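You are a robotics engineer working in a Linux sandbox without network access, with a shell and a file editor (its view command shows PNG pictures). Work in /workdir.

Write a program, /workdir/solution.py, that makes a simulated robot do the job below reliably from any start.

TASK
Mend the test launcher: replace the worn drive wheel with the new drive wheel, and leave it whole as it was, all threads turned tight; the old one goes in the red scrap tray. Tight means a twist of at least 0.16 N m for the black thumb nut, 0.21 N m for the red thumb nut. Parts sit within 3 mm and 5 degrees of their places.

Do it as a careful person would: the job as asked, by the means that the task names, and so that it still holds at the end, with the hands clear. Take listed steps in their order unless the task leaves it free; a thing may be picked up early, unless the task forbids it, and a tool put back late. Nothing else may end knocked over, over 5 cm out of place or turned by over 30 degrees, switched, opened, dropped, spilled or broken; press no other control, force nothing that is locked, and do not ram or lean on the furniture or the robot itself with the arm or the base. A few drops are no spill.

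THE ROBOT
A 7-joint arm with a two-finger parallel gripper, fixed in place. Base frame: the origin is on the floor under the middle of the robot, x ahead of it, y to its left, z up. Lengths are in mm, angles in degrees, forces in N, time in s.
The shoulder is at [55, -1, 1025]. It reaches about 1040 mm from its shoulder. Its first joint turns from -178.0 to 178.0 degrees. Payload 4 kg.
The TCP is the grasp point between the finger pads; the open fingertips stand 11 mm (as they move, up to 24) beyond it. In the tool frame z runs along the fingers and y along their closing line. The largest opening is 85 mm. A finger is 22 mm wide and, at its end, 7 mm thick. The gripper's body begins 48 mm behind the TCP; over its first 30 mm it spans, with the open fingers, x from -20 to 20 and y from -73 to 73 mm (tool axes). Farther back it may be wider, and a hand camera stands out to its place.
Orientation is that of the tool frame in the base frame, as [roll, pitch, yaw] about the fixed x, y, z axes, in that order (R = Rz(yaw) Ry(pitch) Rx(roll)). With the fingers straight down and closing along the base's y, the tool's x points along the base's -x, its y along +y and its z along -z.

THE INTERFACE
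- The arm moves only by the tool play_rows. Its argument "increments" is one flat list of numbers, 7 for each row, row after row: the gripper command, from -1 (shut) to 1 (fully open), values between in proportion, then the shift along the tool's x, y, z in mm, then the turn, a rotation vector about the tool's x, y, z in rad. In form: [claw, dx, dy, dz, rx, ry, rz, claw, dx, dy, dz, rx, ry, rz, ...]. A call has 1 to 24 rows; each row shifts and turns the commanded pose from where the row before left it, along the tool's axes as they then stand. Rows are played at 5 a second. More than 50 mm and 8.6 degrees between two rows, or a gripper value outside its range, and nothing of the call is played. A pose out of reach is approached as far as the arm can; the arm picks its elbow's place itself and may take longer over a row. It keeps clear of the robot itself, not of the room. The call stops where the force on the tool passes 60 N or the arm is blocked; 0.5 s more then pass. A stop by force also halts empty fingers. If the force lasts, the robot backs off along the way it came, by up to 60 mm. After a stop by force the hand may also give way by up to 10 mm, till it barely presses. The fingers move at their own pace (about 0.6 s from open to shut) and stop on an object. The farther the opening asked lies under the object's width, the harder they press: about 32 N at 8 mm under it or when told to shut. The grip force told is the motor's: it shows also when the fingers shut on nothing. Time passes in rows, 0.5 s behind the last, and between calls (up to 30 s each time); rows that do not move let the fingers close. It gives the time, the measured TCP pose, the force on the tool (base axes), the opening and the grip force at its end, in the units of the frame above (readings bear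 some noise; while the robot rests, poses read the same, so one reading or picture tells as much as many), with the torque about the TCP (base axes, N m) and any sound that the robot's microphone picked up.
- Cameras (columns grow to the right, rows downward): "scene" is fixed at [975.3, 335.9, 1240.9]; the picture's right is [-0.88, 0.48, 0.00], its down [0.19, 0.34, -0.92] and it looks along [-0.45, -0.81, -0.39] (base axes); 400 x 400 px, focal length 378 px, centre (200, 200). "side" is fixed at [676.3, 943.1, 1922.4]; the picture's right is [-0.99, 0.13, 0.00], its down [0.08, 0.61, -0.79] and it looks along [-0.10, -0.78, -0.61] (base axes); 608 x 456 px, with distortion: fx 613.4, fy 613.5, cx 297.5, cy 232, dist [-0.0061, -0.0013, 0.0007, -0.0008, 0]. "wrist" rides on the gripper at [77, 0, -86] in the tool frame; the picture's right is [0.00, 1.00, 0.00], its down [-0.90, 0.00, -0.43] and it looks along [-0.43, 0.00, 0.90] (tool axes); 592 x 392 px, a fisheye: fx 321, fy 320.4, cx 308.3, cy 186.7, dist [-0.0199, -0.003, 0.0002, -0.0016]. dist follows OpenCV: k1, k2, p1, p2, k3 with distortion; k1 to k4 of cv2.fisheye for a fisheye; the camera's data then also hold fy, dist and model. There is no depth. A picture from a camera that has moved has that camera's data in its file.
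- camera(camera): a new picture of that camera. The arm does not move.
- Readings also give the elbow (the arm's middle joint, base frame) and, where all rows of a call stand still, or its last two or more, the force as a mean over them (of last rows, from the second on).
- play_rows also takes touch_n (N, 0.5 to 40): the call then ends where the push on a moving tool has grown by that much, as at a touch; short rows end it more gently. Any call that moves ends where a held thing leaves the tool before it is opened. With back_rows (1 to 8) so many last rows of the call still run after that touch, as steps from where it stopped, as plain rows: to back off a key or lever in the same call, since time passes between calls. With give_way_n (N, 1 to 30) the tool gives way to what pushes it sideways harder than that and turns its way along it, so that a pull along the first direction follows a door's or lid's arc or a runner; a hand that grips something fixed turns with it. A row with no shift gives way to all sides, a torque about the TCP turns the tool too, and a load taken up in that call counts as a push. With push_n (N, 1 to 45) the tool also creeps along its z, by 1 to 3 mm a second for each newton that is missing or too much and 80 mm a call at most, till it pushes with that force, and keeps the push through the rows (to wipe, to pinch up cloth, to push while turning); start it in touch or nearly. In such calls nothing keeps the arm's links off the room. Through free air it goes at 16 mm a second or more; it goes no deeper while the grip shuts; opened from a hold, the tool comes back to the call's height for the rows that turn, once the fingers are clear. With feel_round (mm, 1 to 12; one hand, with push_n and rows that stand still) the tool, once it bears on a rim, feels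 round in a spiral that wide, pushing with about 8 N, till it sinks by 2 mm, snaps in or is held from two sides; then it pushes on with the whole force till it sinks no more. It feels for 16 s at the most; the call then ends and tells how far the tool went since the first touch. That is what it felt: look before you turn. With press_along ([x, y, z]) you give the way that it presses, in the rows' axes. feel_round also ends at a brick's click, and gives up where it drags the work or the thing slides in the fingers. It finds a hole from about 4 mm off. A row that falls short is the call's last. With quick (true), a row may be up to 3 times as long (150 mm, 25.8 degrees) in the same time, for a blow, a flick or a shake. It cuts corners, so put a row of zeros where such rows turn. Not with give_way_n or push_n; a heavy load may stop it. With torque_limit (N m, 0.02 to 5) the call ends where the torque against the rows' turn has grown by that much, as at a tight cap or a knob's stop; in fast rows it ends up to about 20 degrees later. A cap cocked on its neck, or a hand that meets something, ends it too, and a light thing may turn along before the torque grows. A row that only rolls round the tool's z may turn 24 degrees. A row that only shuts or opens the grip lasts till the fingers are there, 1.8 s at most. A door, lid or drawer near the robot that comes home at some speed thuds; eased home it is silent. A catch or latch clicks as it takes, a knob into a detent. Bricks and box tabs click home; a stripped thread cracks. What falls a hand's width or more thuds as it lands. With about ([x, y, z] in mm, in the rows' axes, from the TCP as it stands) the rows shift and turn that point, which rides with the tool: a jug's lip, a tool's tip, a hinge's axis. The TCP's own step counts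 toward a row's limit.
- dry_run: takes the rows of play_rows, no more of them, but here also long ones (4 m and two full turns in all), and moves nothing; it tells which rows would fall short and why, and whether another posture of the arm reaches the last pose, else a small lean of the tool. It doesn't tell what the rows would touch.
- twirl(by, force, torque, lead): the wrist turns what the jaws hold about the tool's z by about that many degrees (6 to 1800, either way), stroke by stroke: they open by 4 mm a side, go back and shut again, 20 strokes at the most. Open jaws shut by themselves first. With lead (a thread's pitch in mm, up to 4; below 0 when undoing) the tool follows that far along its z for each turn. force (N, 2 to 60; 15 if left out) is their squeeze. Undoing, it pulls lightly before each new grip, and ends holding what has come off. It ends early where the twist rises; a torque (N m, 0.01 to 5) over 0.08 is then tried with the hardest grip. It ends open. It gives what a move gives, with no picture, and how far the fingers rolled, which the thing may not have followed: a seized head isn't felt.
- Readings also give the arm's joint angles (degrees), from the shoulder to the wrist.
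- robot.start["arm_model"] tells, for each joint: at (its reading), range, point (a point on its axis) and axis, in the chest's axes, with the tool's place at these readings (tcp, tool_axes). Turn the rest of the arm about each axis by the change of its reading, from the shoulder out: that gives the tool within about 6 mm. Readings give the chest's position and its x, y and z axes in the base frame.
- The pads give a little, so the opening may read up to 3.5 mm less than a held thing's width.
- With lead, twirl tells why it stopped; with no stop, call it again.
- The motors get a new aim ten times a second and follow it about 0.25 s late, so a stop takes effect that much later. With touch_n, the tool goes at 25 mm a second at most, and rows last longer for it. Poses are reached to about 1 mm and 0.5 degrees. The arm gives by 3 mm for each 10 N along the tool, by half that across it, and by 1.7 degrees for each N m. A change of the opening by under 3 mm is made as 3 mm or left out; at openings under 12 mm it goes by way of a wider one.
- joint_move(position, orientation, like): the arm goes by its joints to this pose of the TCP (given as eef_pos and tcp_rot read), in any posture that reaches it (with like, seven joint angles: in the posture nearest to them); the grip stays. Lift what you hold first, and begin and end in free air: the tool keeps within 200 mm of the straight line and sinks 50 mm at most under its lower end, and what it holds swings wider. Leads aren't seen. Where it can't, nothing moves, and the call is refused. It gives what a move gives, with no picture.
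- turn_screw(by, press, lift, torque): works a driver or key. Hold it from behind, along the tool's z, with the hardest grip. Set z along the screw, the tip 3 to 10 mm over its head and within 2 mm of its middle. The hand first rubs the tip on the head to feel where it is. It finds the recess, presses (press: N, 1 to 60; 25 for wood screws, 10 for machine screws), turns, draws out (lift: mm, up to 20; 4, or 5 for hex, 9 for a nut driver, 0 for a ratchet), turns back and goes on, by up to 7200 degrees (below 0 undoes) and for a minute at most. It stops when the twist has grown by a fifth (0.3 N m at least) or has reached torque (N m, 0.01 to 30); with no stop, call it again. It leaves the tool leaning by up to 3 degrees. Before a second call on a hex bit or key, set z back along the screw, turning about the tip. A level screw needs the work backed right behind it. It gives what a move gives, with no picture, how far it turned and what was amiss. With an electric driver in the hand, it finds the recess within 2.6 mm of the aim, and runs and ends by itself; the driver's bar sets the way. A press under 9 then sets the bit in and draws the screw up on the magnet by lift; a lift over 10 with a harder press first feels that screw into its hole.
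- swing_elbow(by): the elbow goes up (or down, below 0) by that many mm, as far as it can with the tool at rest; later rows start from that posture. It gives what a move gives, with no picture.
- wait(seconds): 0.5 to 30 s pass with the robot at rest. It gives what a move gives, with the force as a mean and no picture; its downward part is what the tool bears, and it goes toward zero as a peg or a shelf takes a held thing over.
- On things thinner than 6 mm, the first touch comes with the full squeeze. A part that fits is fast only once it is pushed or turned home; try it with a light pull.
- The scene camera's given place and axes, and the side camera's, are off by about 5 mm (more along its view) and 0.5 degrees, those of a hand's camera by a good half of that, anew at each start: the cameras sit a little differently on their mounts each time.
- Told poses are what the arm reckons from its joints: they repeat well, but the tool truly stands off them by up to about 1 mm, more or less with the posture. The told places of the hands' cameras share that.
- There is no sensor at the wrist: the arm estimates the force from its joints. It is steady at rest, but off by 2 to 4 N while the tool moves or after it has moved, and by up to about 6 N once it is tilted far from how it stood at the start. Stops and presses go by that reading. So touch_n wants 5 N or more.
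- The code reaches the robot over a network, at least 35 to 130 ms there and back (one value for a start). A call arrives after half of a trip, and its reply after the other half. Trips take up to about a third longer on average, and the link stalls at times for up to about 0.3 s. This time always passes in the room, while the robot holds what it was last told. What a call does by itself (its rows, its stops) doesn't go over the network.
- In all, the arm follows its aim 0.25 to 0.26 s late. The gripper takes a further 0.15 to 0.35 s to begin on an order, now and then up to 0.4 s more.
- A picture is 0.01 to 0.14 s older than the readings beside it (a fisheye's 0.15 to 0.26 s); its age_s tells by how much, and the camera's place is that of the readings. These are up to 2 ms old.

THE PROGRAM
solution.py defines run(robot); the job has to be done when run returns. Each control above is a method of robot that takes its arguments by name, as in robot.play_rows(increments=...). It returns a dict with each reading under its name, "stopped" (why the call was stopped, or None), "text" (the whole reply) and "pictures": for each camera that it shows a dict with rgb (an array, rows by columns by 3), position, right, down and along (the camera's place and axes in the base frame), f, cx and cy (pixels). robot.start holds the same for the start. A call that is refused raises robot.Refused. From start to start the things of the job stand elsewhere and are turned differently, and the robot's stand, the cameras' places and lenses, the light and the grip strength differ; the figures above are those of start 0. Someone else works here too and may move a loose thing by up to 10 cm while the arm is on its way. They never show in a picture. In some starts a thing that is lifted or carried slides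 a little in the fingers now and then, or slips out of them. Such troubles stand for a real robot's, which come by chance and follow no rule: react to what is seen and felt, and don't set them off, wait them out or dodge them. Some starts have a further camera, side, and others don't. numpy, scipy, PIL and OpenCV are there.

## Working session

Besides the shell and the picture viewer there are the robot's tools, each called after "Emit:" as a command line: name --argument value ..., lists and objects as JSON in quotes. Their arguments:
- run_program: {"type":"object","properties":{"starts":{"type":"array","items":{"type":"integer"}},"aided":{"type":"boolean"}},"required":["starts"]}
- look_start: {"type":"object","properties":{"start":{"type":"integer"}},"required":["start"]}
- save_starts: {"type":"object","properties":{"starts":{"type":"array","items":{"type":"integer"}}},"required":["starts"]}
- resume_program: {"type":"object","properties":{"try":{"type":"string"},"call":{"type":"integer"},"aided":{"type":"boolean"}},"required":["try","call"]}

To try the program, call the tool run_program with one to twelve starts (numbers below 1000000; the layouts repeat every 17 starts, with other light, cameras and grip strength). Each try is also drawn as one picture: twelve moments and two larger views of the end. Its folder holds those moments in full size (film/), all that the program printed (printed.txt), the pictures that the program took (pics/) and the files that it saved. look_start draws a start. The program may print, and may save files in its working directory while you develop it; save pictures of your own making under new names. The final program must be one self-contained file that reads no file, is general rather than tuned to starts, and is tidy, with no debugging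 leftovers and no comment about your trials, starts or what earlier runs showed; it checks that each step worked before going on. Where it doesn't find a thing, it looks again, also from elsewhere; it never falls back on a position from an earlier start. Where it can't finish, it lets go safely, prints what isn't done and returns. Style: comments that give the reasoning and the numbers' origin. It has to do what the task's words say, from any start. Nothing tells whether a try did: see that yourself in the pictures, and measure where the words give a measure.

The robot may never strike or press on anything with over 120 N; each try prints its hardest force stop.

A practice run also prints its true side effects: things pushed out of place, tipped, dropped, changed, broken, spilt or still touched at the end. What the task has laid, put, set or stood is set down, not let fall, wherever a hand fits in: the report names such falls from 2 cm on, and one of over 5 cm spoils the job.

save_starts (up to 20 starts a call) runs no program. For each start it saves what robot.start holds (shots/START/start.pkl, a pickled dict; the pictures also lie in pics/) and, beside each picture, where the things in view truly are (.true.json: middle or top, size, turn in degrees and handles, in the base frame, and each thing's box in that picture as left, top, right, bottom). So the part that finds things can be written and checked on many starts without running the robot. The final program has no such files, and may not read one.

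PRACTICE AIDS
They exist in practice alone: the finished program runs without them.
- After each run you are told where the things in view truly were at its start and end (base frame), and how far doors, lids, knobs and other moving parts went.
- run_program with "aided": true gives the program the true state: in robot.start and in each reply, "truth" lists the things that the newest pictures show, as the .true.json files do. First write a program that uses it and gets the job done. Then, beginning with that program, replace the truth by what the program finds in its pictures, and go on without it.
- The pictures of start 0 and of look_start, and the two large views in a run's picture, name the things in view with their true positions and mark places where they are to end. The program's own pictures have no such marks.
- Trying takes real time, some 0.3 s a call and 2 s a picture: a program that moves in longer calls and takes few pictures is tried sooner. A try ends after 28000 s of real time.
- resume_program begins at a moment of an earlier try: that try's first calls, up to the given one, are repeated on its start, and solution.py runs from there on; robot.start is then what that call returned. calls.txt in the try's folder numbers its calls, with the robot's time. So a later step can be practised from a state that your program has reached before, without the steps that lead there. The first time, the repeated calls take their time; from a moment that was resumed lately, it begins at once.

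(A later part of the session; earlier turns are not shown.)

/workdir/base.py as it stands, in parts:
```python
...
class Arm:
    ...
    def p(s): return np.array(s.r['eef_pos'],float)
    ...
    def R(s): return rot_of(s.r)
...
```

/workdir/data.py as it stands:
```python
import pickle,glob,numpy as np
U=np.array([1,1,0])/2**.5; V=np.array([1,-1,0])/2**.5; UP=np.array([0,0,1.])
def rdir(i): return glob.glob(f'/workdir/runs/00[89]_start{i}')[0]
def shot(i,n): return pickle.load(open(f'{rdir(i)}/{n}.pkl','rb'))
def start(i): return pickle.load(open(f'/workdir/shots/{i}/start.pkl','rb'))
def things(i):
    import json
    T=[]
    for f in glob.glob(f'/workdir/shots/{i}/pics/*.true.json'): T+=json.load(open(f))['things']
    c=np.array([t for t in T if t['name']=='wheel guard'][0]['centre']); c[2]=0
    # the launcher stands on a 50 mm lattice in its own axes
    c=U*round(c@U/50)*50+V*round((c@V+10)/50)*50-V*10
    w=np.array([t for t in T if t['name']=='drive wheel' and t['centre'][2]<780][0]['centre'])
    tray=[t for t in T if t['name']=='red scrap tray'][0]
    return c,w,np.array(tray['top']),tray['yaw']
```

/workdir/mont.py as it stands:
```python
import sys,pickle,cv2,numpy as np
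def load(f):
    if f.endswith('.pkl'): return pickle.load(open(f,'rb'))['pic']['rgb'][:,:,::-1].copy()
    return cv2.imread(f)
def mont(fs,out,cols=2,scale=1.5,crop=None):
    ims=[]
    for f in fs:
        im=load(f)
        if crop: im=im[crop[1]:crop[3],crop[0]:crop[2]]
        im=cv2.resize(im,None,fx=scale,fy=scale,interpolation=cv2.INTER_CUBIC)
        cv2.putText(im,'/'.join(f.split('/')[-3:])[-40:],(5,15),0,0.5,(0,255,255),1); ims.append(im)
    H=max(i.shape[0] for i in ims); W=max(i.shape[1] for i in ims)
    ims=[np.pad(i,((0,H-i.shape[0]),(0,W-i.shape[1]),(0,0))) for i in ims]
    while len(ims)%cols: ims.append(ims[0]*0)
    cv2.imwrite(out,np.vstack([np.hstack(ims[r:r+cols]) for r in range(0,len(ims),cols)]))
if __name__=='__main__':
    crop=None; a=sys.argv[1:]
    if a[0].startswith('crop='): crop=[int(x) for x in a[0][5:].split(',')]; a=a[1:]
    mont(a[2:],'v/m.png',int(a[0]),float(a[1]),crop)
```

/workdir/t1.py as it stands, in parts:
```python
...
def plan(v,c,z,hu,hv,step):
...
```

View /workdir/v/m.png

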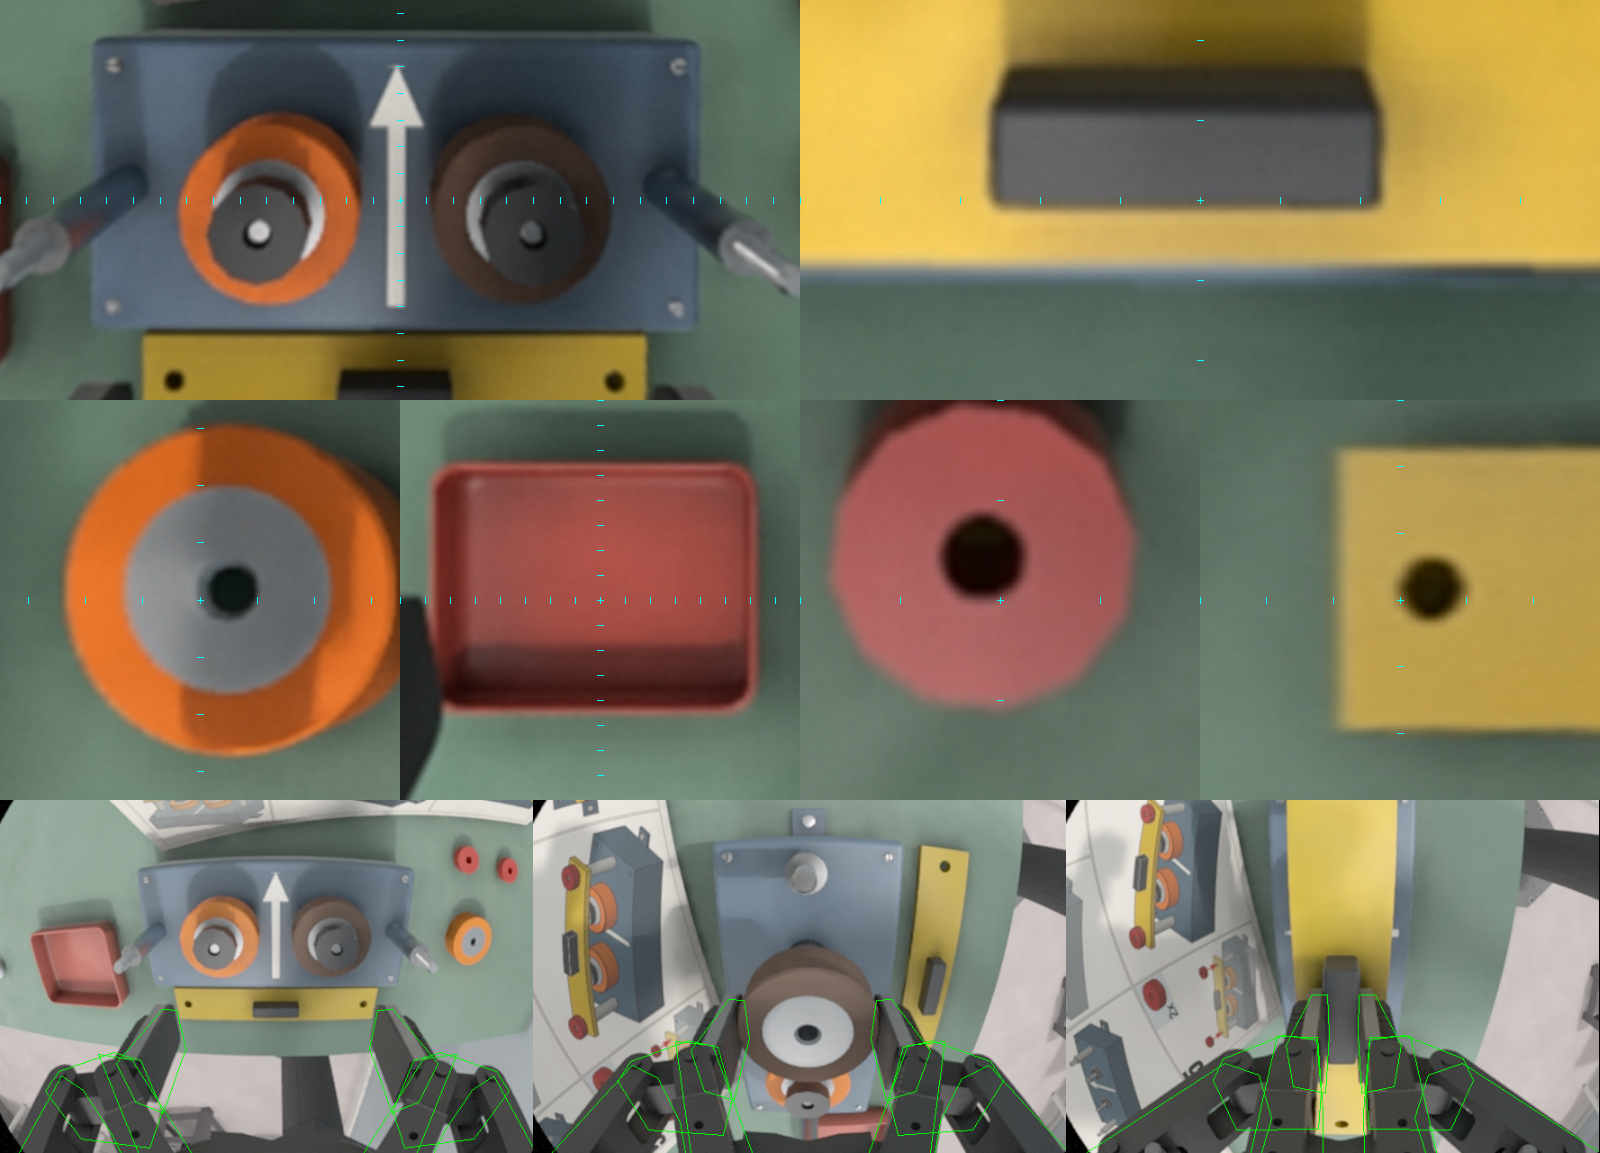

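```bash
cd /workdir && python3 - <<'E'
from data import *
for i in range(17):
    s=start(i); c,w,t,ty=things(i)
    az=lambda p:np.degrees(np.arctan2(p[1],p[0]-60)); rad=lambda p:np.hypot(p[1],p[0]-60)
    print(i,s['eef_pos'],'az %.0f r %.0f'%(az(s['eef_pos']),rad(s['eef_pos'])),[int(j) for j in s['joint angles']],'| L az %.0f r %.0f'%(az(c),rad(c)),'W r %.0f T r %.0f yaw %.0f'%(rad(w),rad(t),ty),list(s['pictures']), s['chest position'])
E
ls runs/009_start1 runs/009_start1/pics | head -60; head -12 runs/009_start1/calls.txt | cut -c1-250; cat runs/009_start1/pics/*1_wrist.json | head -c 900
```

```text
0 [101.2, -362.1, 1106.8] az -84 r 364 [-83, 7, 0, 87, 0, 85, -96] | L az -36 r 656 W r 767 T r 702 yaw 148 ['scene', 'wrist', 'side'] [-0.2, 0.1, 1024.8]
1 [367.5, -203.4, 1159.2] az -33 r 369 [-12, 7, 26, 78, -3, 95, -142] | L az -39 r 600 W r 601 T r 624 yaw -135 ['scene', 'wrist', 'side'] [-0.0, -0.0, 1024.6]
2 [436.4, -146.4, 1049.4] az -21 r 404 [14, 16, 47, 91, -12, 77, -145] | L az -49 r 649 W r 596 T r 690 yaw 135 ['scene', 'wrist', 'side'] [0.1, -0.0, 1024.9]
3 [427.0, -29.1, 1148.7] az -5 r 368 [116, -32, 79, 81, 32, 102, 149] | L az -44 r 498 W r 554 T r 512 yaw -135 ['scene', 'wrist', 'side'] [0.0, 0.0, 1024.7]
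4 [321.6, -328.8, 1053.0] az -51 r 420 [-50, 15, 1, 86, 0, 77, -127] | L az -44 r 548 W r 666 T r 556 yaw -135 ['scene', 'wrist', 'side'] [0.0, 0.1, 1025.0]
5 [439.8, -133.6, 1076.4] az -19 r 403 [5, 13, 32, 87, -7, 81, -152] | L az -36 r 656 W r 625 T r 714 yaw -25 ['scene', 'wrist', 'side'] [-0.1, -0.2, 1024.6]
6 [87.9, -431.6, 1071.3] az -86 r 433 [-86, 16, 0, 81, 0, 81, -93] | L az -38 r 501 W r 533 T r 538 yaw -135 ['scene', 'wrist', 'side'] [0.2, 0.0, 1024.8]
7 [463.6, -131.6, 1093.5] az -18 r 425 [4, 16, 31, 80, -8, 85, -153] | L az -44 r 648 W r 660 T r 647 yaw -135 ['scene', 'wrist', 'side'] [-0.0, 0.1, 1024.7]
8 [193.5, -322.2, 1128.3] az -67 r 349 [-66, 4, 1, 86, 0, 88, -112] | L az -39 r 551 W r 480 T r 579 yaw -135 ['scene', 'wrist', 'side'] [-0.1, 0.0, 1024.9]
9 [383.5, -253.3, 1143.7] az -38 r 411 [-22, 13, 22, 73, -5, 93, -136] | L az -55 r 555 W r 655 T r 519 yaw -135 ['scene', 'wrist', 'side'] [0.0, 0.1, 1024.9]
10 [193.7, -416.7, 1087.9] az -72 r 438 [-57, 17, 21, 78, -6, 85, -101] | L az -44 r 548 W r 467 T r 556 yaw -135 ['scene', 'wrist', 'side'] [-0.1, 0.1, 1024.7]
11 [235.8, -395.2, 1085.9] az -66 r 433 [-51, 16, 20, 80, -5, 84, -108] | L az -44 r 648 W r 560 T r 647 yaw -135 ['scene', 'wrist', 'side'] [-0.1, 0.1, 1024.8]
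12 [435.3, -137.0, 1092.7] az -20 r 400 [4, 12, 31, 85, -6, 84, -152] | L az -54 r 605 W r 690 T r 567 yaw -135 ['scene', 'wrist', 'side'] [0.1, 0.1, 1024.8]
13 [447.1, -107.2, 1128.7] az -15 r 402 [8, 12, 32, 78, -6, 90, -157] | L az -49 r 549 W r 641 T r 535 yaw -135 ['scene', 'wrist', 'side'] [-0.1, -0.2, 1024.8]
14 [320.2, -315.7, 1064.0] az -51 r 409 [-50, 13, 0, 87, 0, 78, -129] | L az -39 r 551 W r 462 T r 620 yaw -82 ['scene', 'wrist', 'side'] [-0.0, -0.1, 1024.7]
15 [375.9, 11.2, 1155.5] az 2 r 316 [110, -29, 68, 87, 27, 102, 141] | L az -44 r 548 W r 542 T r 556 yaw -135 ['scene', 'wrist', 'side'] [-0.1, 0.0, 1024.8]
16 [120.3, -356.6, 1152.4] az -80 r 362 [-75, 6, 6, 80, 0, 93, -98] | L az -49 r 649 W r 782 T r 629 yaw -135 ['scene', 'wrist', 'side'] [-0.1, -0.0, 1024.8]
runs/009_start1:
c00.pkl
c01.pkl
c02.pkl
c10.pkl
c11.pkl
c12.pkl
calls.txt
film
film.png
log.txt
pics
printed.txt
s0.pkl
s1.pkl
s2.pkl
solution.py
top.pkl

runs/009_start1/pics:
000_scene.json
000_scene.png
000_side.json
000_side.png
000_wrist.json
000_wrist.png
004_wrist.json
004_wrist.png
006_wrist.json
006_wrist.png
009_wrist.json
009_wrist.png
011_wrist.json
011_wrist.png
014_wrist.json
014_wrist.png
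016_wrist.json
016_wrist.png
019_wrist.json
019_wrist.png
021_wrist.json
021_wrist.png
024_wrist.json
024_wrist.png
026_wrist.json
026_wrist.png
1 7.2 s joint_move
2 8.4 s play_rows
3 8.4 s camera
4 10.2 s play_rows
5 10.2 s camera
6 12.9 s play_rows
7 12.9 s camera
8 16.3 s play_rows
9 16.4 s camera
10 19.5 s play_rows
11 19.6 s camera
12 22.7 s play_rows
{"position": [399.2, -506.9, 1003.1], "right": [-0.7086, 0.7056, -0.0044], "down": [0.6374, 0.6426, 0.4251], "along": [0.3028, 0.2985, -0.9051], "f": 321.0, "cx": 308.3, "cy": 186.7, "fy": 320.4, "dist": [-0.0199, -0.003, 0.0002, -0.0016], "model": "fisheye", "age_s": 0.246}{"position": [649.0, -365.7, 1002.0], "right": [-0.708, -0.7062, 0.0016], "down": [-0.6381, 0.6406, 0.4272], "along": [-0.3028, 0.3015, -0.9042], "f": 321.0, "cx": 308.3, "cy": 186.7, "fy": 320.4, "dist": [-0.0199, -0.003, 0.0002, -0.0016], "model": "fisheye", "age_s": 0.261}
```

```bash
cd /workdir && python3 mont.py 4 0.68 $(for i in 0 1 2 3 4 5 6 7 8 9 10 11 12 13 14 15 16; do ls runs/00[89]_start$i/s0.pkl; done)
```

```text
(no output)
```

View /workdir/v/m.png

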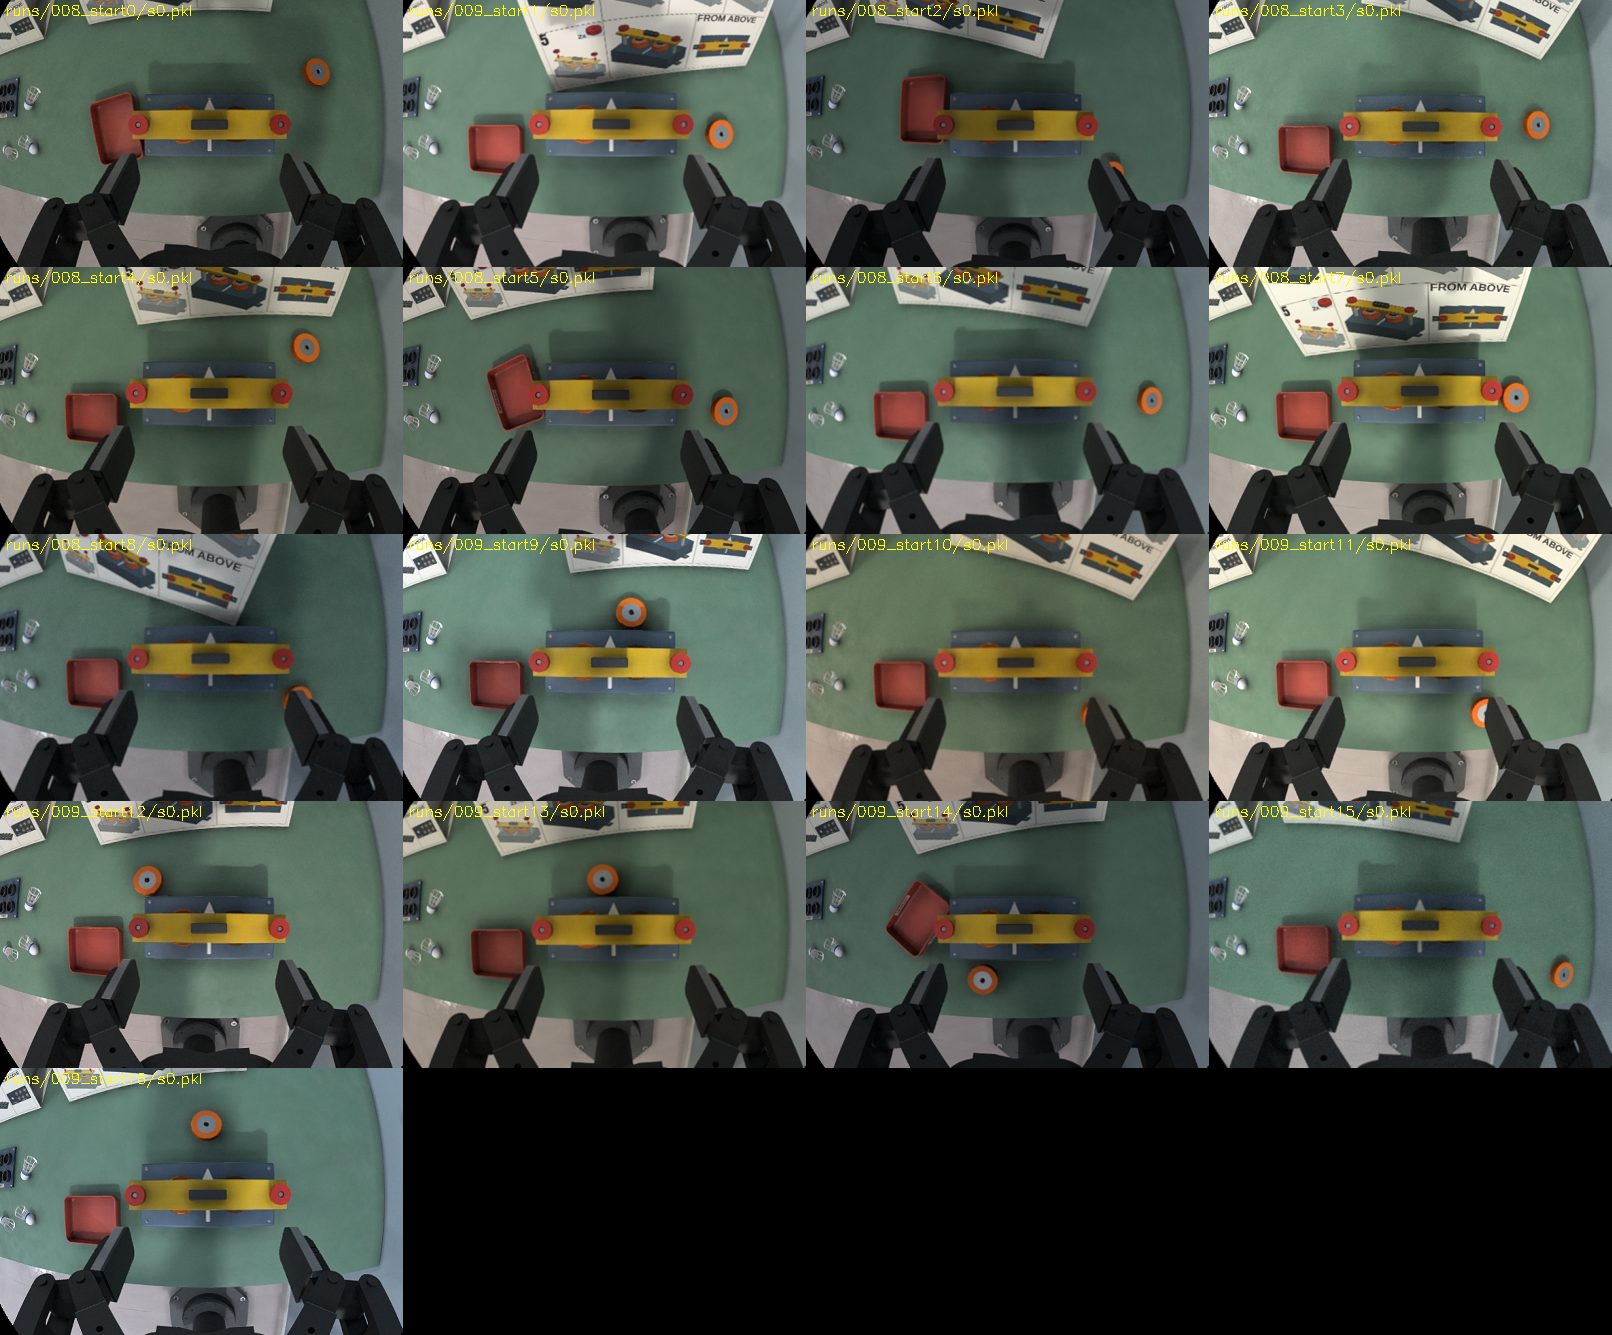

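```bash
cd /workdir && cat > p1.py <<'E'
"""Mend the test launcher: swap its worn drive wheel for the new one.

The red nuts, the guard and the worn wheel's black nut come off and wait on the
table. The worn wheel is set down in the scrap tray, the new one goes onto its
shaft, and the other parts go back on in reverse order and are turned tight.

Lengths are in mm, angles in degrees, places in the base frame. The parts' sizes
were measured on the parts; every place is found anew with the cameras.
"""
import itertools
from dataclasses import dataclass

import cv2
import numpy as np
from scipy.optimize import least_squares
from scipy.spatial.transform import Rotation

UP = np.array([0.0, 0.0, 1.0])


class Unfinished(Exception):
    """The job cannot go on."""


class Setback(Unfinished):
    """A step went wrong in a way that a fresh look and a fresh grip may cure."""


def turned(yaw):
    return Rotation.from_euler("z", yaw, degrees=True).as_matrix()


def wrap(angle, period=360.0):
    return (angle + period / 2) % period - period / 2


def apart(a, b):
    """Distance in plan."""
    return np.linalg.norm((np.asarray(a) - b)[..., :2], axis=-1)


def at_level(point, level):
    return np.array([point[0], point[1], level], float)


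def plan_grid(middle, reach, cell):
    steps = np.arange(-int(reach / cell), int(reach / cell) + 1) * cell
    x, y = np.meshgrid(steps, steps)
    return np.dstack([x, y, 0 * x]) + middle


# ------------------------------------------------------------------ the parts

@dataclass(frozen=True)
class Shape:
    """A level, rounded rectangle, placed from the middle of a part's top face."""
    length: float
    width: float
    corner: float = 0.0
    along: float = 0.0
    rise: float = 0.0

    def distance(self, points):
        """Distance in plan from the outline, below 0 inside."""
        a = np.abs(points[..., 0] - self.along) - self.length / 2 + self.corner
        b = np.abs(points[..., 1]) - self.width / 2 + self.corner
        outside = np.hypot(np.maximum(a, 0), np.maximum(b, 0))
        return outside + np.minimum(np.maximum(a, b), 0) - self.corner

    def outline(self):
        """Points along the outline and the outward direction at each."""
        half = np.array([self.length, self.width, 0]) / 2 - [self.corner, self.corner, 0]
        points, normals = [], []
        if self.corner:
            normals = [turned(a)[:, 0] for a in np.arange(5, 360, 10)]
            points = [np.sign(n) * half + self.corner * n for n in normals]
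        for axis, side in itertools.product((0, 1), (-1, 1)):
            normal, count = side * np.eye(3)[axis], int(half[1 - axis] / 2)
            for k in (np.arange(count) + 0.5) * 2 / max(count, 1) - 1:
                points.append(normal * (half + self.corner) + k * half * np.eye(3)[1 - axis])
                normals.append(normal)
        return np.array(points) + [self.along, 0, self.rise], np.array(normals)


def disc(diameter, along=0.0, rise=0.0):
    return Shape(diameter, diameter, diameter / 2, along, rise)


@dataclass(frozen=True)
class Kind:
    colour: str
    face: Shape          # the top face
    marks: tuple         # bores, hub or handle: outlines of other colours on it
    height: float        # from the foot to the top face
    girth: float = 0.0   # width between the fingers
    gape: float = 0.0    # opening on the way in
    bite: float = 0.0    # how far the fingertips reach below the top face

    @property
    def round(self):
        return self.face.length == self.face.width

    @property
    def crown(self):
        """How far the part stands above its top face."""
        return max([0.0] + [mark.rise for mark in self.marks])


# The launcher: x runs along it from its middle, heights count from the table.
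STUD_X, SHAFT_X = 100.0, 41.0
STUD_TOP, SHAFT_TOP = 129.0, 97.0
DECK = Shape(230, 110, rise=55.0)
TABS = Shape(274, 24, rise=5.0)
WHEEL_SEAT, GUARD_SEAT = 63.0, 108.0
PITCH = 1.25  # M8, right-handed

# The bites leave the fingertips 3 to 5 mm above what the part stands on.
RED_NUT = Kind("red", disc(29.6), (disc(8.6),), 15.0, 29.6, 46.0, 12.0)
BLACK_NUT = Kind("black", disc(29.6), (disc(8.6),), 15.0, 29.6, 46.0, 12.0)
WHEEL = Kind("orange", disc(58), (disc(36), disc(9.4)), 22.0, 58.0, 76.0, 16.5)
WORN_WHEEL = Kind("brown", disc(58), (disc(36), disc(9.4)), 22.0, 58.0, 76.0, 16.5)
GUARD = Kind("yellow", Shape(228, 42),
             (Shape(49, 13, rise=16.0), disc(9.4, -STUD_X), disc(9.4, STUD_X)),
             8.0, 14.0, 40.0, -3.0)
TRAY = Kind("red", Shape(130, 100, 11), (), 30.0)
# The guard as it looks while the red nuts hold it down: the launcher's signature.
CLOSED_GUARD = Kind("yellow", GUARD.face,
                    (GUARD.marks[0], disc(29.6, -STUD_X, 15.0), disc(29.6, STUD_X, 15.0)), 8.0)


@dataclass(eq=False)
class Part:
    name: str
    kind: Kind
    top: np.ndarray = None  # middle of the top face, as last known
    yaw: float = 0.0


# --------------------------------------------------------------------- seeing

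@dataclass
class Sighting:
    top: np.ndarray
    yaw: float
    edges: float   # how clearly the weakest of its outlines shows, 0 to 1
    colour: float  # share of the face that has the right colour

    @property
    def sure(self):
        return self.edges > 0.3 and self.colour > 0.5


class View:
    """A picture with its camera. mount corrects the camera's told place and axes."""

    def __init__(self, picture, mount=np.zeros(6)):
        self.picture = picture
        self.focal = np.array([picture["f"], picture.get("fy", picture["f"])], float)
        self.middle = np.array([picture["cx"], picture["cy"]], float)
        self.dist = np.array(picture.get("dist", np.zeros(4)), float)
        self.remount(mount)
        rgb = cv2.GaussianBlur(np.asarray(picture["rgb"], np.float32) / 255, (0, 0), 0.7)
        self.lab = cv2.cvtColor(rgb, cv2.COLOR_RGB2Lab)
        self.colours = self.classify(rgb)
        self.open = np.ones(rgb.shape[:2], np.float32)

    @staticmethod
    def classify(rgb):
        """Masks by hue and saturation, which shade and exposure change least."""
        hue, sat, value = cv2.split(cv2.cvtColor(rgb, cv2.COLOR_RGB2HSV))
        hue = wrap(hue - 120) + 120
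        green = (hue > 85) & (hue < 178) & (sat > 0.08)
        masks = {
            "red": (hue > -20) & (hue < 13) & (sat > 0.28),
            "orange": (hue > 13) & (hue < 35) & (sat > 0.55),
            "brown": (hue > 5) & (hue < 40) & (sat > 0.15) & (sat < 0.55),
            "yellow": (hue > 35) & (hue < 60) & (sat > 0.4),
            "green": green,
            "black": ~green & (sat < 0.2) & (value < 0.5),
        }
        return {name: mask.astype(np.float32) for name, mask in masks.items()}

    def remount(self, mount):
        told = np.array([self.picture[k] for k in ("right", "down", "along")], float).T
        self.origin = np.array(self.picture["position"], float) + told @ mount[:3]
        self.axes = told @ Rotation.from_rotvec(mount[3:]).as_matrix()

    def project(self, points):
        q = (np.asarray(points, float) - self.origin) @ self.axes
        off, k = np.hypot(q[..., 0], q[..., 1]) + 1e-9, self.dist
        # Past 1.3 rad off the axis nothing is in a picture, and the lens models fold back.
        t = np.minimum(np.arctan2(off, q[..., 2]), 1.3)
        if self.picture.get("model") == "fisheye":
            radius = t * (1 + k[0] * t**2 + k[1] * t**4 + k[2] * t**6 + k[3] * t**8)
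        else:
            t = np.minimum(np.tan(t), 1.2)
            radius = t * (1 + k[0] * t**2 + k[1] * t**4)
        return self.middle + self.focal * q[..., :2] * (radius / off)[..., None]

    def sample(self, image, points):
        """The image at a two-dimensional array of points; 0 outside the picture."""
        return cv2.remap(image, self.project(points).astype(np.float32), None, cv2.INTER_LINEAR)

    def hide(self, corners):
        """Leave out what a convex body covers."""
        hull = cv2.convexHull(np.round(self.project(corners)).astype(np.int32))
        cv2.fillConvexPoly(self.open, hull, 0.0)
        cv2.polylines(self.open, [hull], True, 0.0, 3)

    def search(self, kind, near, reach, yaws=(0.0,), most=3):
        """Rough matches at near's level, best first, as (score, top, yaw).

        The score is how much more of the kind's colour lies on its face than in a
        band round it. Both must be half in view at least.
        """
        cell = kind.face.width / 12 if kind.round else 4.0
        band = 3 * cell
        half = np.hypot(kind.face.length, kind.face.width) / 2 + band
        ground = plan_grid(near, reach + half, cell)
        seen = self.sample(self.open, ground)
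        tinted = self.sample(self.colours[kind.colour], ground) * seen

        def share(region):
            kernel = region.astype(np.float32) / region.sum()
            in_view = cv2.filter2D(seen, -1, kernel)
            return np.where(in_view > 0.5, cv2.filter2D(tinted, -1, kernel) / (in_view + 1e-6), np.nan)

        scores = []
        for yaw in yaws:
            local = plan_grid(np.zeros(3), half, cell) @ turned(yaw)
            edge = kind.face.distance(local)
            face = np.all([edge < 0] + [mark.distance(local) > 0 for mark in kind.marks], axis=0)
            scores.append(np.nan_to_num(share(face) - share((edge > 0) & (edge < band))))
        score, found = np.max(scores, axis=0) * (apart(ground, near) <= reach), []
        while len(found) < most and score.max() > 0.25:
            i, j = np.unravel_index(score.argmax(), score.shape)
            found.append((score[i, j], ground[i, j], yaws[np.argmax([s[i, j] for s in scores])]))
            score[apart(ground, ground[i, j]) < 0.6 * kind.face.width] = 0
        return found

    def edges(self, kind, tops, axes, gap):
        """How clearly each outline of the kind shows, for each of many poses.

        Colours are compared gap mm to both sides of the outline, less their change
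        along it. The measure levels off, so that one harsh shadow cannot outweigh
        a whole faint rim. Outlines that are mostly hidden give nan.
        """
        strengths = []
        for shape in (kind.face, *kind.marks):
            points, normals = (np.einsum("kij,nj->kni", axes, a) for a in shape.outline())
            points = points + tops[:, None]
            across, along = (
                np.linalg.norm(self.sample(self.lab, points + gap * way)
                               - self.sample(self.lab, points - gap * way), axis=-1)
                for way in (normals, np.cross(axes[:, None, :, 2], normals)))
            step = np.maximum(across - along, 0)
            seen = self.sample(self.open, points + gap * normals)
            mean = (seen * step / (step + 8)).sum(1) / (seen.sum(1) + 1e-6)
            strengths.append(np.where(seen.mean(1) > 0.25, mean, np.nan))
        return np.array(strengths)

    def fit(self, kind, top, yaw=0.0, span=6.0, depth=0.0):
        """Move the kind's outlines onto the picture's edges, on ever finer grids.

        span is how far off top may be in plan, depth how far along the line of sight.
        """
        pixel = np.linalg.norm(top - self.origin) / self.focal[0]
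        sight = (top - self.origin) / abs(top[2] - self.origin[2])
        lever = np.radians(kind.face.length / 2)
        step = span / 4
        for wide in (4, 2, 1, 1, 1, 1):
            line, few = np.arange(-wide, wide + 1) * step, np.arange(-1, 2) * step
            x, y, z, spin = np.array(list(itertools.product(
                line, line, few * 3 * depth / span if depth else [0.0],
                [0.0] if kind.round else few * 1.5 / lever))).T
            tops = top + np.c_[x, y, 0 * x] + z[:, None] * sight
            axes = Rotation.from_euler("z", (yaw + spin)[:, None], degrees=True).as_matrix()
            strengths = self.edges(kind, tops, axes, max(0.8 * step, 1.2 * pixel))
            best = np.argmax(np.nansum(strengths, axis=0))
            top, yaw, step = tops[best], yaw + spin[best], step * 0.55
        clear = strengths[:, best]
        weakest = 0.0 if np.isnan(clear[0]) else np.nanmin(clear)
        return Sighting(top, yaw, weakest, self.tint(kind, top, yaw))

    def tint(self, kind, top, yaw=0.0):
        """The share of a face, as far as it is in view, that has the kind's colour."""
        local = plan_grid(np.zeros(3), kind.face.length / 2, kind.face.width / 20)
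        face = np.all([kind.face.distance(local) < -1]
                      + [mark.distance(local) > 1 for mark in kind.marks], axis=0)
        points = top + local @ turned(yaw).T
        seen = self.sample(self.open, points) * face
        return (self.sample(self.colours[kind.colour], points) * seen).sum() / (seen.sum() + 1e-6)

    def find(self, kind, near, reach, depth=0.0):
        """The sure sightings of a kind of part at near's level."""
        yaws = (0.0,) if kind.round else np.arange(0.0, 180.0, 4.0)
        fits = (self.fit(kind, top, yaw, 8.0, depth) for _, top, yaw in self.search(kind, near, reach, yaws))
        return [sighting for sighting in fits if sighting.sure]
E
cat > tp.py <<'E'
from p1 import *
from data import *
import time,sys
def tip(w): return np.sqrt(57.5**2-(w/2-5.5)**2)-33
def boxes(w):
    d=tip(w)-11; h=w/2
    out=[]
    for s in (1,-1):
        for x,yz in ((11,[(h,11+d),(h+7,11+d),(h+13,-24+d),(h,-27+d)]),(14,[(h+2,-24+d),(h+14,-22+d),(h+32,-36+d),(h+32,-46+d),(h+2,-42+d)]),(20,[(h+1,-30+d),(h+14,-30+d),(20,-77),(6,-77)]),(12,[(h+19,-40+d),(h+32,-36+d),(73,-72),(60,-90),(30,-80)])):
            out.append(np.array([(k*x,s*y,z) for k in (1,-1) for y,z in yz]))
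    out.append(np.array(list(itertools.product((-33,33),(-40,40),(-100,-72)))))
    return out
C=np.array([[0,1,0],[-0.9,0,-0.43],[-0.43,0,0.9]]).T; C/=np.linalg.norm(C,axis=0)
def wv(pic,w=85,mount=np.zeros(6)):
    v=View(pic); R=v.axes@C.T; p=v.origin-R@[77,0,-86]; v.remount(mount); v.R=R; v.p=p
    for B in boxes(w): v.hide(p+B@R.T)
    return v
def calib(i):
    c,w,t,ty=things(i); obs=[]; q=[]
    for k in (0,1):
        for j in range(3):
            v=wv(shot(i,f'c{k}{j}')['pic'])
            for m in (0,1):
                s=v.fit(RED_NUT,c+U*(200*m-100)+UP*871,span=10)
                if s.sure: obs.append((v,m,v.project(s.top)))
                if m==k: q.append((round(s.edges,2),round(s.colour,2)))
    def res(x):
        r=[]
        for v,m,px in obs:
            v.remount(x[:6]); r+=list((v.project([*x[6+2*m:8+2*m],871])-px)/0.5)
        return np.r_[r,x[:3]/3,x[3:6]/0.005]
    x0=np.r_[np.zeros(6),(c-U*100)[:2],(c+U*100)[:2]]
    f=least_squares(res,x0,loss='soft_l1',x_scale=[1,1,1,.003,.003,.003,1,1,1,1])
    return f.x,x0,f.fun,obs,q
if __name__=='__main__':
    np.set_printoptions(precision=2,suppress=True,linewidth=200)
    M={}
    for i in range(17):
        t0=time.time(); x,x0,fun,obs,q=calib(i); M[i]=x[:6]
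        print(i,len(obs),'mount',x[:3],np.degrees(x[3:6]),'err',x[6:]-x0[6:],'sep %.1f'%np.hypot(*(x[6:8]-x[8:])),'rms px %.2f max %.2f'%(np.sqrt(np.mean(fun[:-6]**2))/2,np.abs(fun[:-6]).max()/2),np.min(q,0),'%.1fs'%(time.time()-t0))
    pickle.dump(M,open('v/mounts.pkl','wb'))
E
python3 tp.py
```

```text
0 8 mount [-0.51  4.15 -2.03] [-0.06  0.23  0.09] err [ 0.05  0.15 -0.06 -0.3 ] sep 199.6 rms px 0.30 max 0.76 [0.48 0.96] 0.3s
1 8 mount [-0.6   4.06  0.34] [-0.06  0.74  0.04] err [0.34 0.23 0.29 0.02] sep 199.8 rms px 0.92 max 2.86 [0.6 1. ] 0.2s
2 8 mount [-3.34  0.85 -1.19] [-0.02  1.13 -0.04] err [ 0.55 -0.32  0.73 -0.28] sep 200.2 rms px 0.65 max 1.62 [0.48 1.  ] 0.2s
3 8 mount [-1.73 -0.31 -2.97] [0.   0.28 0.23] err [ 0.66 -0.32  0.42 -0.33] sep 199.8 rms px 0.36 max 0.91 [0.56 1.  ] 0.2s
4 7 mount [0.57 1.33 6.04] [-0.02  0.11 -0.02] err [-0.12 -0.27  0.32 -0.32] sep 200.3 rms px 0.43 max 1.00 [0.48 1.  ] 0.2s
5 8 mount [ 0.89 -1.51  0.25] [0.04 0.86 0.31] err [ 0.1   0.31 -0.07 -0.09] sep 199.6 rms px 1.79 max 7.12 [0.49 1.  ] 0.2s
6 8 mount [ 1.38  2.42 -2.46] [-0.04  0.26  0.16] err [0.3  0.56 0.06 0.23] sep 199.6 rms px 0.60 max 1.61 [0.51 0.98] 0.2s
7 7 mount [-2.36  3.01  1.47] [-0.05  0.    0.12] err [ 0.87  0.05  0.79 -0.06] sep 199.9 rms px 0.13 max 0.34 [0.53 1.  ] 0.2s
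8 7 mount [-0.58  2.67  2.94] [-0.04  0.05  0.05] err [-0.19  0.44 -0.41 -0.02] sep 199.5 rms px 0.50 max 1.33 [0.52 1.  ] 0.2s
9 8 mount [ 3.89 -1.4  -2.58] [ 0.03  0.04 -0.01] err [0.95 0.43 0.51 0.13] sep 199.5 rms px 0.59 max 1.27 [0.57 0.98] 0.2s
10 7 mount [ 0.87 -2.06 -1.87] [ 0.04 -0.01  0.4 ] err [-1.02 -0.19 -0.8  -0.38] sep 200.0 rms px 0.23 max 0.51 [0.53 0.98] 0.2s
11 8 mount [ 2.85 -2.09 -1.52] [ 0.04  0.13 -0.13] err [ 0.28 -0.33  0.26 -0.21] sep 200.1 rms px 0.28 max 0.70 [0.55 1.  ] 0.2s
12 8 mount [ 1.48  0.18 -5.14] [-0.01  0.13 -0.11] err [-0.45 -0.34 -0.5  -0.36] sep 199.9 rms px 0.34 max 1.13 [0.5  0.95] 0.2s
13 8 mount [-2.4  -2.72 -2.32] [0.05 0.64 0.2 ] err [ 0.13 -0.23  0.06 -0.2 ] sep 200.0 rms px 2.01 max 7.92 [0.52 0.99] 0.2s
14 8 mount [ 0.25 -1.89 -4.11] [0.03 0.19 0.16] err [ 0.5  -0.08  0.47 -0.26] sep 199.9 rms px 0.54 max 1.72 [0.42 0.98] 0.2s
15 7 mount [-1.3   1.77  1.22] [-0.03  0.01 -0.01] err [-0.77 -0.22 -0.69 -0.68] sep 199.7 rms px 0.45 max 1.29 [0.53 0.98] 0.2s
16 8 mount [-0.33  0.39  1.47] [-0.01  1.07  0.06] err [-0.58 -0.92 -0.31 -1.12] sep 200.0 rms px 1.76 max 6.88 [0.56 1.  ] 0.2s
```

```bash
cd /workdir && python3 - <<'E'
s=open('tp.py').read()
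s=s.replace("""    for k in (0,1):
        for j in range(3):
            v=wv(shot(i,f'c{k}{j}')['pic'])
            for m in (0,1):
                s=v.fit(RED_NUT,c+U*(200*m-100)+UP*871,span=10)
                if s.sure: obs.append((v,m,v.project(s.top)))
                if m==k: q.append((round(s.edges,2),round(s.colour,2)))
""","""    for n in NAMES:
            v=wv(shot(i,n)['pic'])
            for m in (0,1):
                t=c+U*(200*m-100)+UP*871
                if apart(t,v.origin)>0.8*(v.origin[2]-871): continue
                s=v.fit(RED_NUT,t,span=10)
                if s.sure: obs.append((v,m,v.project(s.top)))
                q.append((round(s.edges,2),round(s.colour,2)))
""").replace("def calib(i):","NAMES='c00 c01 c02 c10 c11 c12 s0 s1 s2'.split()\ndef calib(i):")
open('tp.py','w').write(s)
E
python3 tp.py
```

```text
0 10 mount [-0.11  4.05 -2.29] [-0.08  0.08  0.12] err [ 0.07  0.17 -0.13 -0.31] sep 199.5 rms px 0.27 max 0.57 [0.48 0.95] 0.3s
1 10 mount [0.77 3.57 1.56] [-0.24  0.22 -0.07] err [0.37 0.26 0.2  0.  ] sep 199.7 rms px 0.46 max 1.27 [0.6  0.97] 0.2s
2 10 mount [-1.38 -0.38  1.8 ] [-0.55  0.38 -0.25] err [ 0.6  -0.24  0.65 -0.31] sep 200.0 rms px 0.34 max 0.85 [0.48 0.99] 0.2s
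3 10 mount [-1.27 -1.03 -2.95] [-0.25  0.1   0.  ] err [ 0.58 -0.32  0.47 -0.28] sep 199.9 rms px 0.26 max 0.59 [0.56 0.96] 0.2s
4 10 mount [0.18 1.18 5.9 ] [-0.08  0.27 -0.03] err [-0.04 -0.2   0.27 -0.38] sep 200.1 rms px 0.39 max 0.86 [0.48 0.98] 0.2s
5 10 mount [ 2.34 -1.81  2.11] [-0.12  0.28  0.1 ] err [ 0.07  0.34 -0.1  -0.04] sep 199.6 rms px 0.17 max 0.30 [0.49 0.98] 0.2s
6 10 mount [ 1.38  1.51 -1.57] [-0.38  0.24 -0.05] err [0.31 0.55 0.02 0.28] sep 199.6 rms px 0.37 max 0.90 [0.51 0.96] 0.2s
7 10 mount [-2.19  2.53  1.9 ] [-0.25 -0.06  0.1 ] err [ 0.85  0.05  0.81 -0.06] sep 199.9 rms px 0.14 max 0.31 [0.53 0.98] 0.2s
8 10 mount [-0.82  3.15  4.24] [ 0.12  0.14 -0.08] err [-0.18  0.46 -0.39  0.02] sep 199.5 rms px 0.43 max 1.24 [0.52 0.99] 0.2s
9 10 mount [ 3.94 -1.18 -3.56] [ 0.17  0.01 -0.13] err [0.94 0.51 0.37 0.28] sep 199.4 rms px 0.48 max 1.31 [0.57 0.96] 0.2s
10 10 mount [ 0.74 -1.91 -2.7 ] [0.13 0.03 0.35] err [-1.03 -0.16 -0.8  -0.43] sep 200.0 rms px 0.26 max 0.57 [0.53 0.92] 0.2s
11 10 mount [ 2.86 -2.28 -0.56] [-0.09  0.15  0.18] err [ 0.3  -0.29  0.27 -0.32] sep 200.0 rms px 0.28 max 0.56 [0.55 0.95] 0.2s
12 10 mount [ 1.02 -0.05 -5.28] [-0.1   0.3  -0.12] err [-0.44 -0.3  -0.48 -0.39] sep 199.9 rms px 0.34 max 1.13 [0.5  0.95] 0.2s
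13 10 mount [-1.05 -2.89 -0.81] [-0.06  0.12  0.12] err [ 0.07 -0.22  0.06 -0.14] sep 200.1 rms px 0.34 max 1.08 [0.52 0.96] 0.2s
14 10 mount [-0.01 -3.1  -5.02] [-0.37  0.27  0.06] err [ 0.52 -0.07  0.49 -0.21] sep 199.9 rms px 0.53 max 1.65 [0.42 0.96] 0.2s
15 10 mount [-1.9   1.5   0.13] [-0.1   0.23  0.01] err [-0.74 -0.2  -0.7  -0.71] sep 199.7 rms px 0.42 max 1.38 [0.53 0.95] 0.2s
16 10 mount [1.75 0.27 3.78] [-0.1   0.26 -0.03] err [-0.61 -0.9  -0.33 -1.11] sep 200.1 rms px 0.24 max 0.63 [0.56 1.  ] 0.2s
```

```bash
cd /workdir && cat > tp2.py <<'E'
from tp import *
np.set_printoptions(precision=1,suppress=True,linewidth=220)
M=pickle.load(open('v/mounts.pkl','rb'))
for i in range(17):
    c,w,t,ty=things(i); out=f'{i:2d} '
    for kind,true,name in ((WHEEL,at_level(w,762),'W'),(TRAY,at_level(t,770),'T'),(RED_NUT,at_level(c,755),'R'),(BLACK_NUT,at_level(c,755),'B'),(GUARD,at_level(c,748),'G'),(WORN_WHEEL,at_level(c,762),'O')):
        t0=time.time()
        for n in ('s0','s1','s2'):
            v=wv(shot(i,n)['pic'],mount=M[i])
            for s in v.find(kind,at_level(c,true[2]),450):
                d=apart(s.top,true)
                out+=f' {name}{n[1]}:{d:.1f}({s.edges:.2f},{s.colour:.2f})'+(f'y{wrap(s.yaw-ty,180):.0f}' if name=='T' else '')
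    print(out,'%.1fs'%(time.time()-t0))
E
time python3 tp2.py
```

```text
 0  W0:0.9(0.68,1.00) W1:0.5(0.64,0.99) W2:0.8(0.72,1.00) T0:0.1(0.59,0.98)y0 T1:0.8(0.69,1.00)y-0 T2:0.5(0.55,0.71)y-1 B0:255.4(0.57,1.00) B1:259.0(0.67,0.95) B2:253.3(0.46,1.00) 0.1s
 1  W0:0.5(0.75,1.00) W1:0.1(0.33,0.65) W2:1.3(0.79,0.99) T0:1.3(0.73,1.00)y-0 T1:0.1(0.74,1.00)y-0 T2:1.0(0.58,0.96)y1 R0:196.5(0.34,0.71) R1:200.4(0.31,0.65) R2:214.8(0.38,0.71) 0.1s
 2  W0:510.7(0.30,0.63) W1:0.7(0.68,0.97) W2:0.7(0.80,0.98) T0:2.5(0.54,0.97)y0 T1:2.2(0.64,1.00)y-1 T2:2.7(0.51,0.72)y-0 B1:223.5(0.69,0.97) 0.1s
 3  W0:0.5(0.74,0.99) W1:1.3(0.62,0.78) W1:325.8(0.37,0.59) W2:0.8(0.76,1.00) T0:0.7(0.72,1.00)y0 T1:0.6(0.72,1.00)y0 T2:3.0(0.56,0.96)y1 B1:250.7(0.68,0.92) B2:246.6(0.44,0.99) 0.2s
 4  W0:0.3(0.70,1.00) W1:0.2(0.61,0.99) W2:0.3(0.73,1.00) T0:0.9(0.70,0.99)y-0 T1:0.6(0.70,1.00)y0 T2:2.4(0.52,0.95)y1 B0:218.4(0.61,1.00) B1:221.9(0.62,0.96) B2:216.0(0.41,1.00) 0.1s
 5  W0:0.4(0.73,0.99) W0:491.9(0.32,0.62) W0:542.4(0.43,0.52) W1:0.9(0.61,0.90) W2:0.4(0.73,1.00) T0:1.4(0.60,0.97)y1 T1:1.4(0.68,1.00)y1 T2:2.7(0.52,0.71)y1 R1:299.1(0.33,0.70) B0:240.8(0.60,1.00) B1:244.6(0.65,0.96) B2:236.9(0.36,1.00) 0.2s
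 6  W0:0.9(0.67,0.99) W0:492.5(0.39,0.59) W1:2.4(0.38,0.92) W2:0.7(0.75,0.99) T0:1.4(0.70,1.00)y-0 T1:0.7(0.71,1.00)y-0 T2:4.5(0.54,0.96)y1 R2:383.3(0.38,0.76) B0:298.9(0.68,0.99) B1:301.5(0.45,0.79) B1:324.6(0.43,0.96) 0.1s
 7  W0:1.5(0.79,1.00) W2:1.2(0.82,1.00) T0:1.5(0.74,1.00)y-0 T1:0.8(0.75,1.00)y-0 T2:3.0(0.57,0.95)y0 R0:282.2(0.39,0.71) R1:246.6(0.33,0.74) R2:322.4(0.34,0.70) B0:430.4(0.32,0.95) B0:269.1(0.30,0.96) B1:312.1(0.37,0.53) 0.2s
 8  W1:0.9(0.58,0.97) W2:0.6(0.75,0.98) T0:1.8(0.66,1.00)y-0 T1:0.8(0.66,1.00)y-0 T2:4.0(0.49,0.96)y1 B1:199.4(0.60,0.90) B2:192.3(0.36,0.97) B2:317.6(0.30,0.97) 0.1s
 9  W0:2.1(0.77,0.99) W1:2.1(0.77,0.99) W2:1.9(0.79,0.99) T0:0.6(0.70,1.00)y0 T1:1.2(0.70,1.00)y-0 T2:1.5(0.55,0.97)y1 0.1s
10  W1:1.1(0.64,0.99) W2:1.8(0.80,0.99) T0:1.5(0.69,1.00)y-0 T1:1.0(0.69,1.00)y-0 T2:0.6(0.55,0.94)y1 B1:201.8(0.65,0.96) 0.2s
11  W0:0.6(0.80,1.00) W0:377.3(0.32,0.62) W1:0.7(0.78,0.99) W2:1.0(0.82,0.99) T0:1.7(0.74,1.00)y-0 T1:1.5(0.75,1.00)y-0 T2:2.4(0.59,0.96)y2 G1:390.5(0.40,0.63) G1:407.1(0.31,0.56) 0.1s
12  W0:1.3(0.79,1.00) W1:0.7(0.79,1.00) W2:1.8(0.79,0.98) W2:207.7(0.43,0.68) W2:201.0(0.41,0.66) T0:1.8(0.72,1.00)y-0 T1:0.5(0.74,1.00)y0 T2:3.3(0.57,0.97)y1 R2:424.1(0.37,0.94) G1:302.1(0.38,0.55) 0.1s
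13  W0:0.2(0.73,1.00) W0:202.7(0.39,0.59) W1:1.2(0.71,1.00) W1:177.5(0.34,0.65) W2:0.2(0.78,0.99) T0:1.0(0.65,1.00)y0 T1:0.7(0.68,1.00)y0 T2:1.7(0.53,0.94)y1 B0:96.7(0.44,1.00) B1:96.3(0.51,1.00) 0.2s
14  W0:0.8(0.76,0.98) W1:1.1(0.71,0.99) W2:0.8(0.74,0.96) W2:385.0(0.31,0.58) T0:1.5(0.57,0.96)y0 T1:1.3(0.65,0.99)y-0 T2:1.6(0.48,0.76)y1 B0:419.5(0.33,0.88) B1:118.5(0.42,1.00) B2:121.1(0.50,1.00) G1:318.9(0.31,0.51) 0.1s
15  W0:1.5(0.63,0.97) W1:2.0(0.37,0.98) T0:1.2(0.66,1.00)y-0 T1:1.6(0.68,1.00)y-0 T2:2.6(0.52,0.96)y2 B0:348.8(0.64,0.99) G1:269.6(0.36,0.58) 0.1s
16  W0:0.7(0.77,0.99) W1:0.3(0.74,0.99) W2:1.3(0.79,0.99) T0:1.4(0.74,1.00)y-0 T1:0.9(0.75,1.00)y-0 T2:2.3(0.57,0.97)y0 B1:359.3(0.30,0.93) 0.1s
real	1m35.744s
user	1m36.065s
sys	0m0.218s
```

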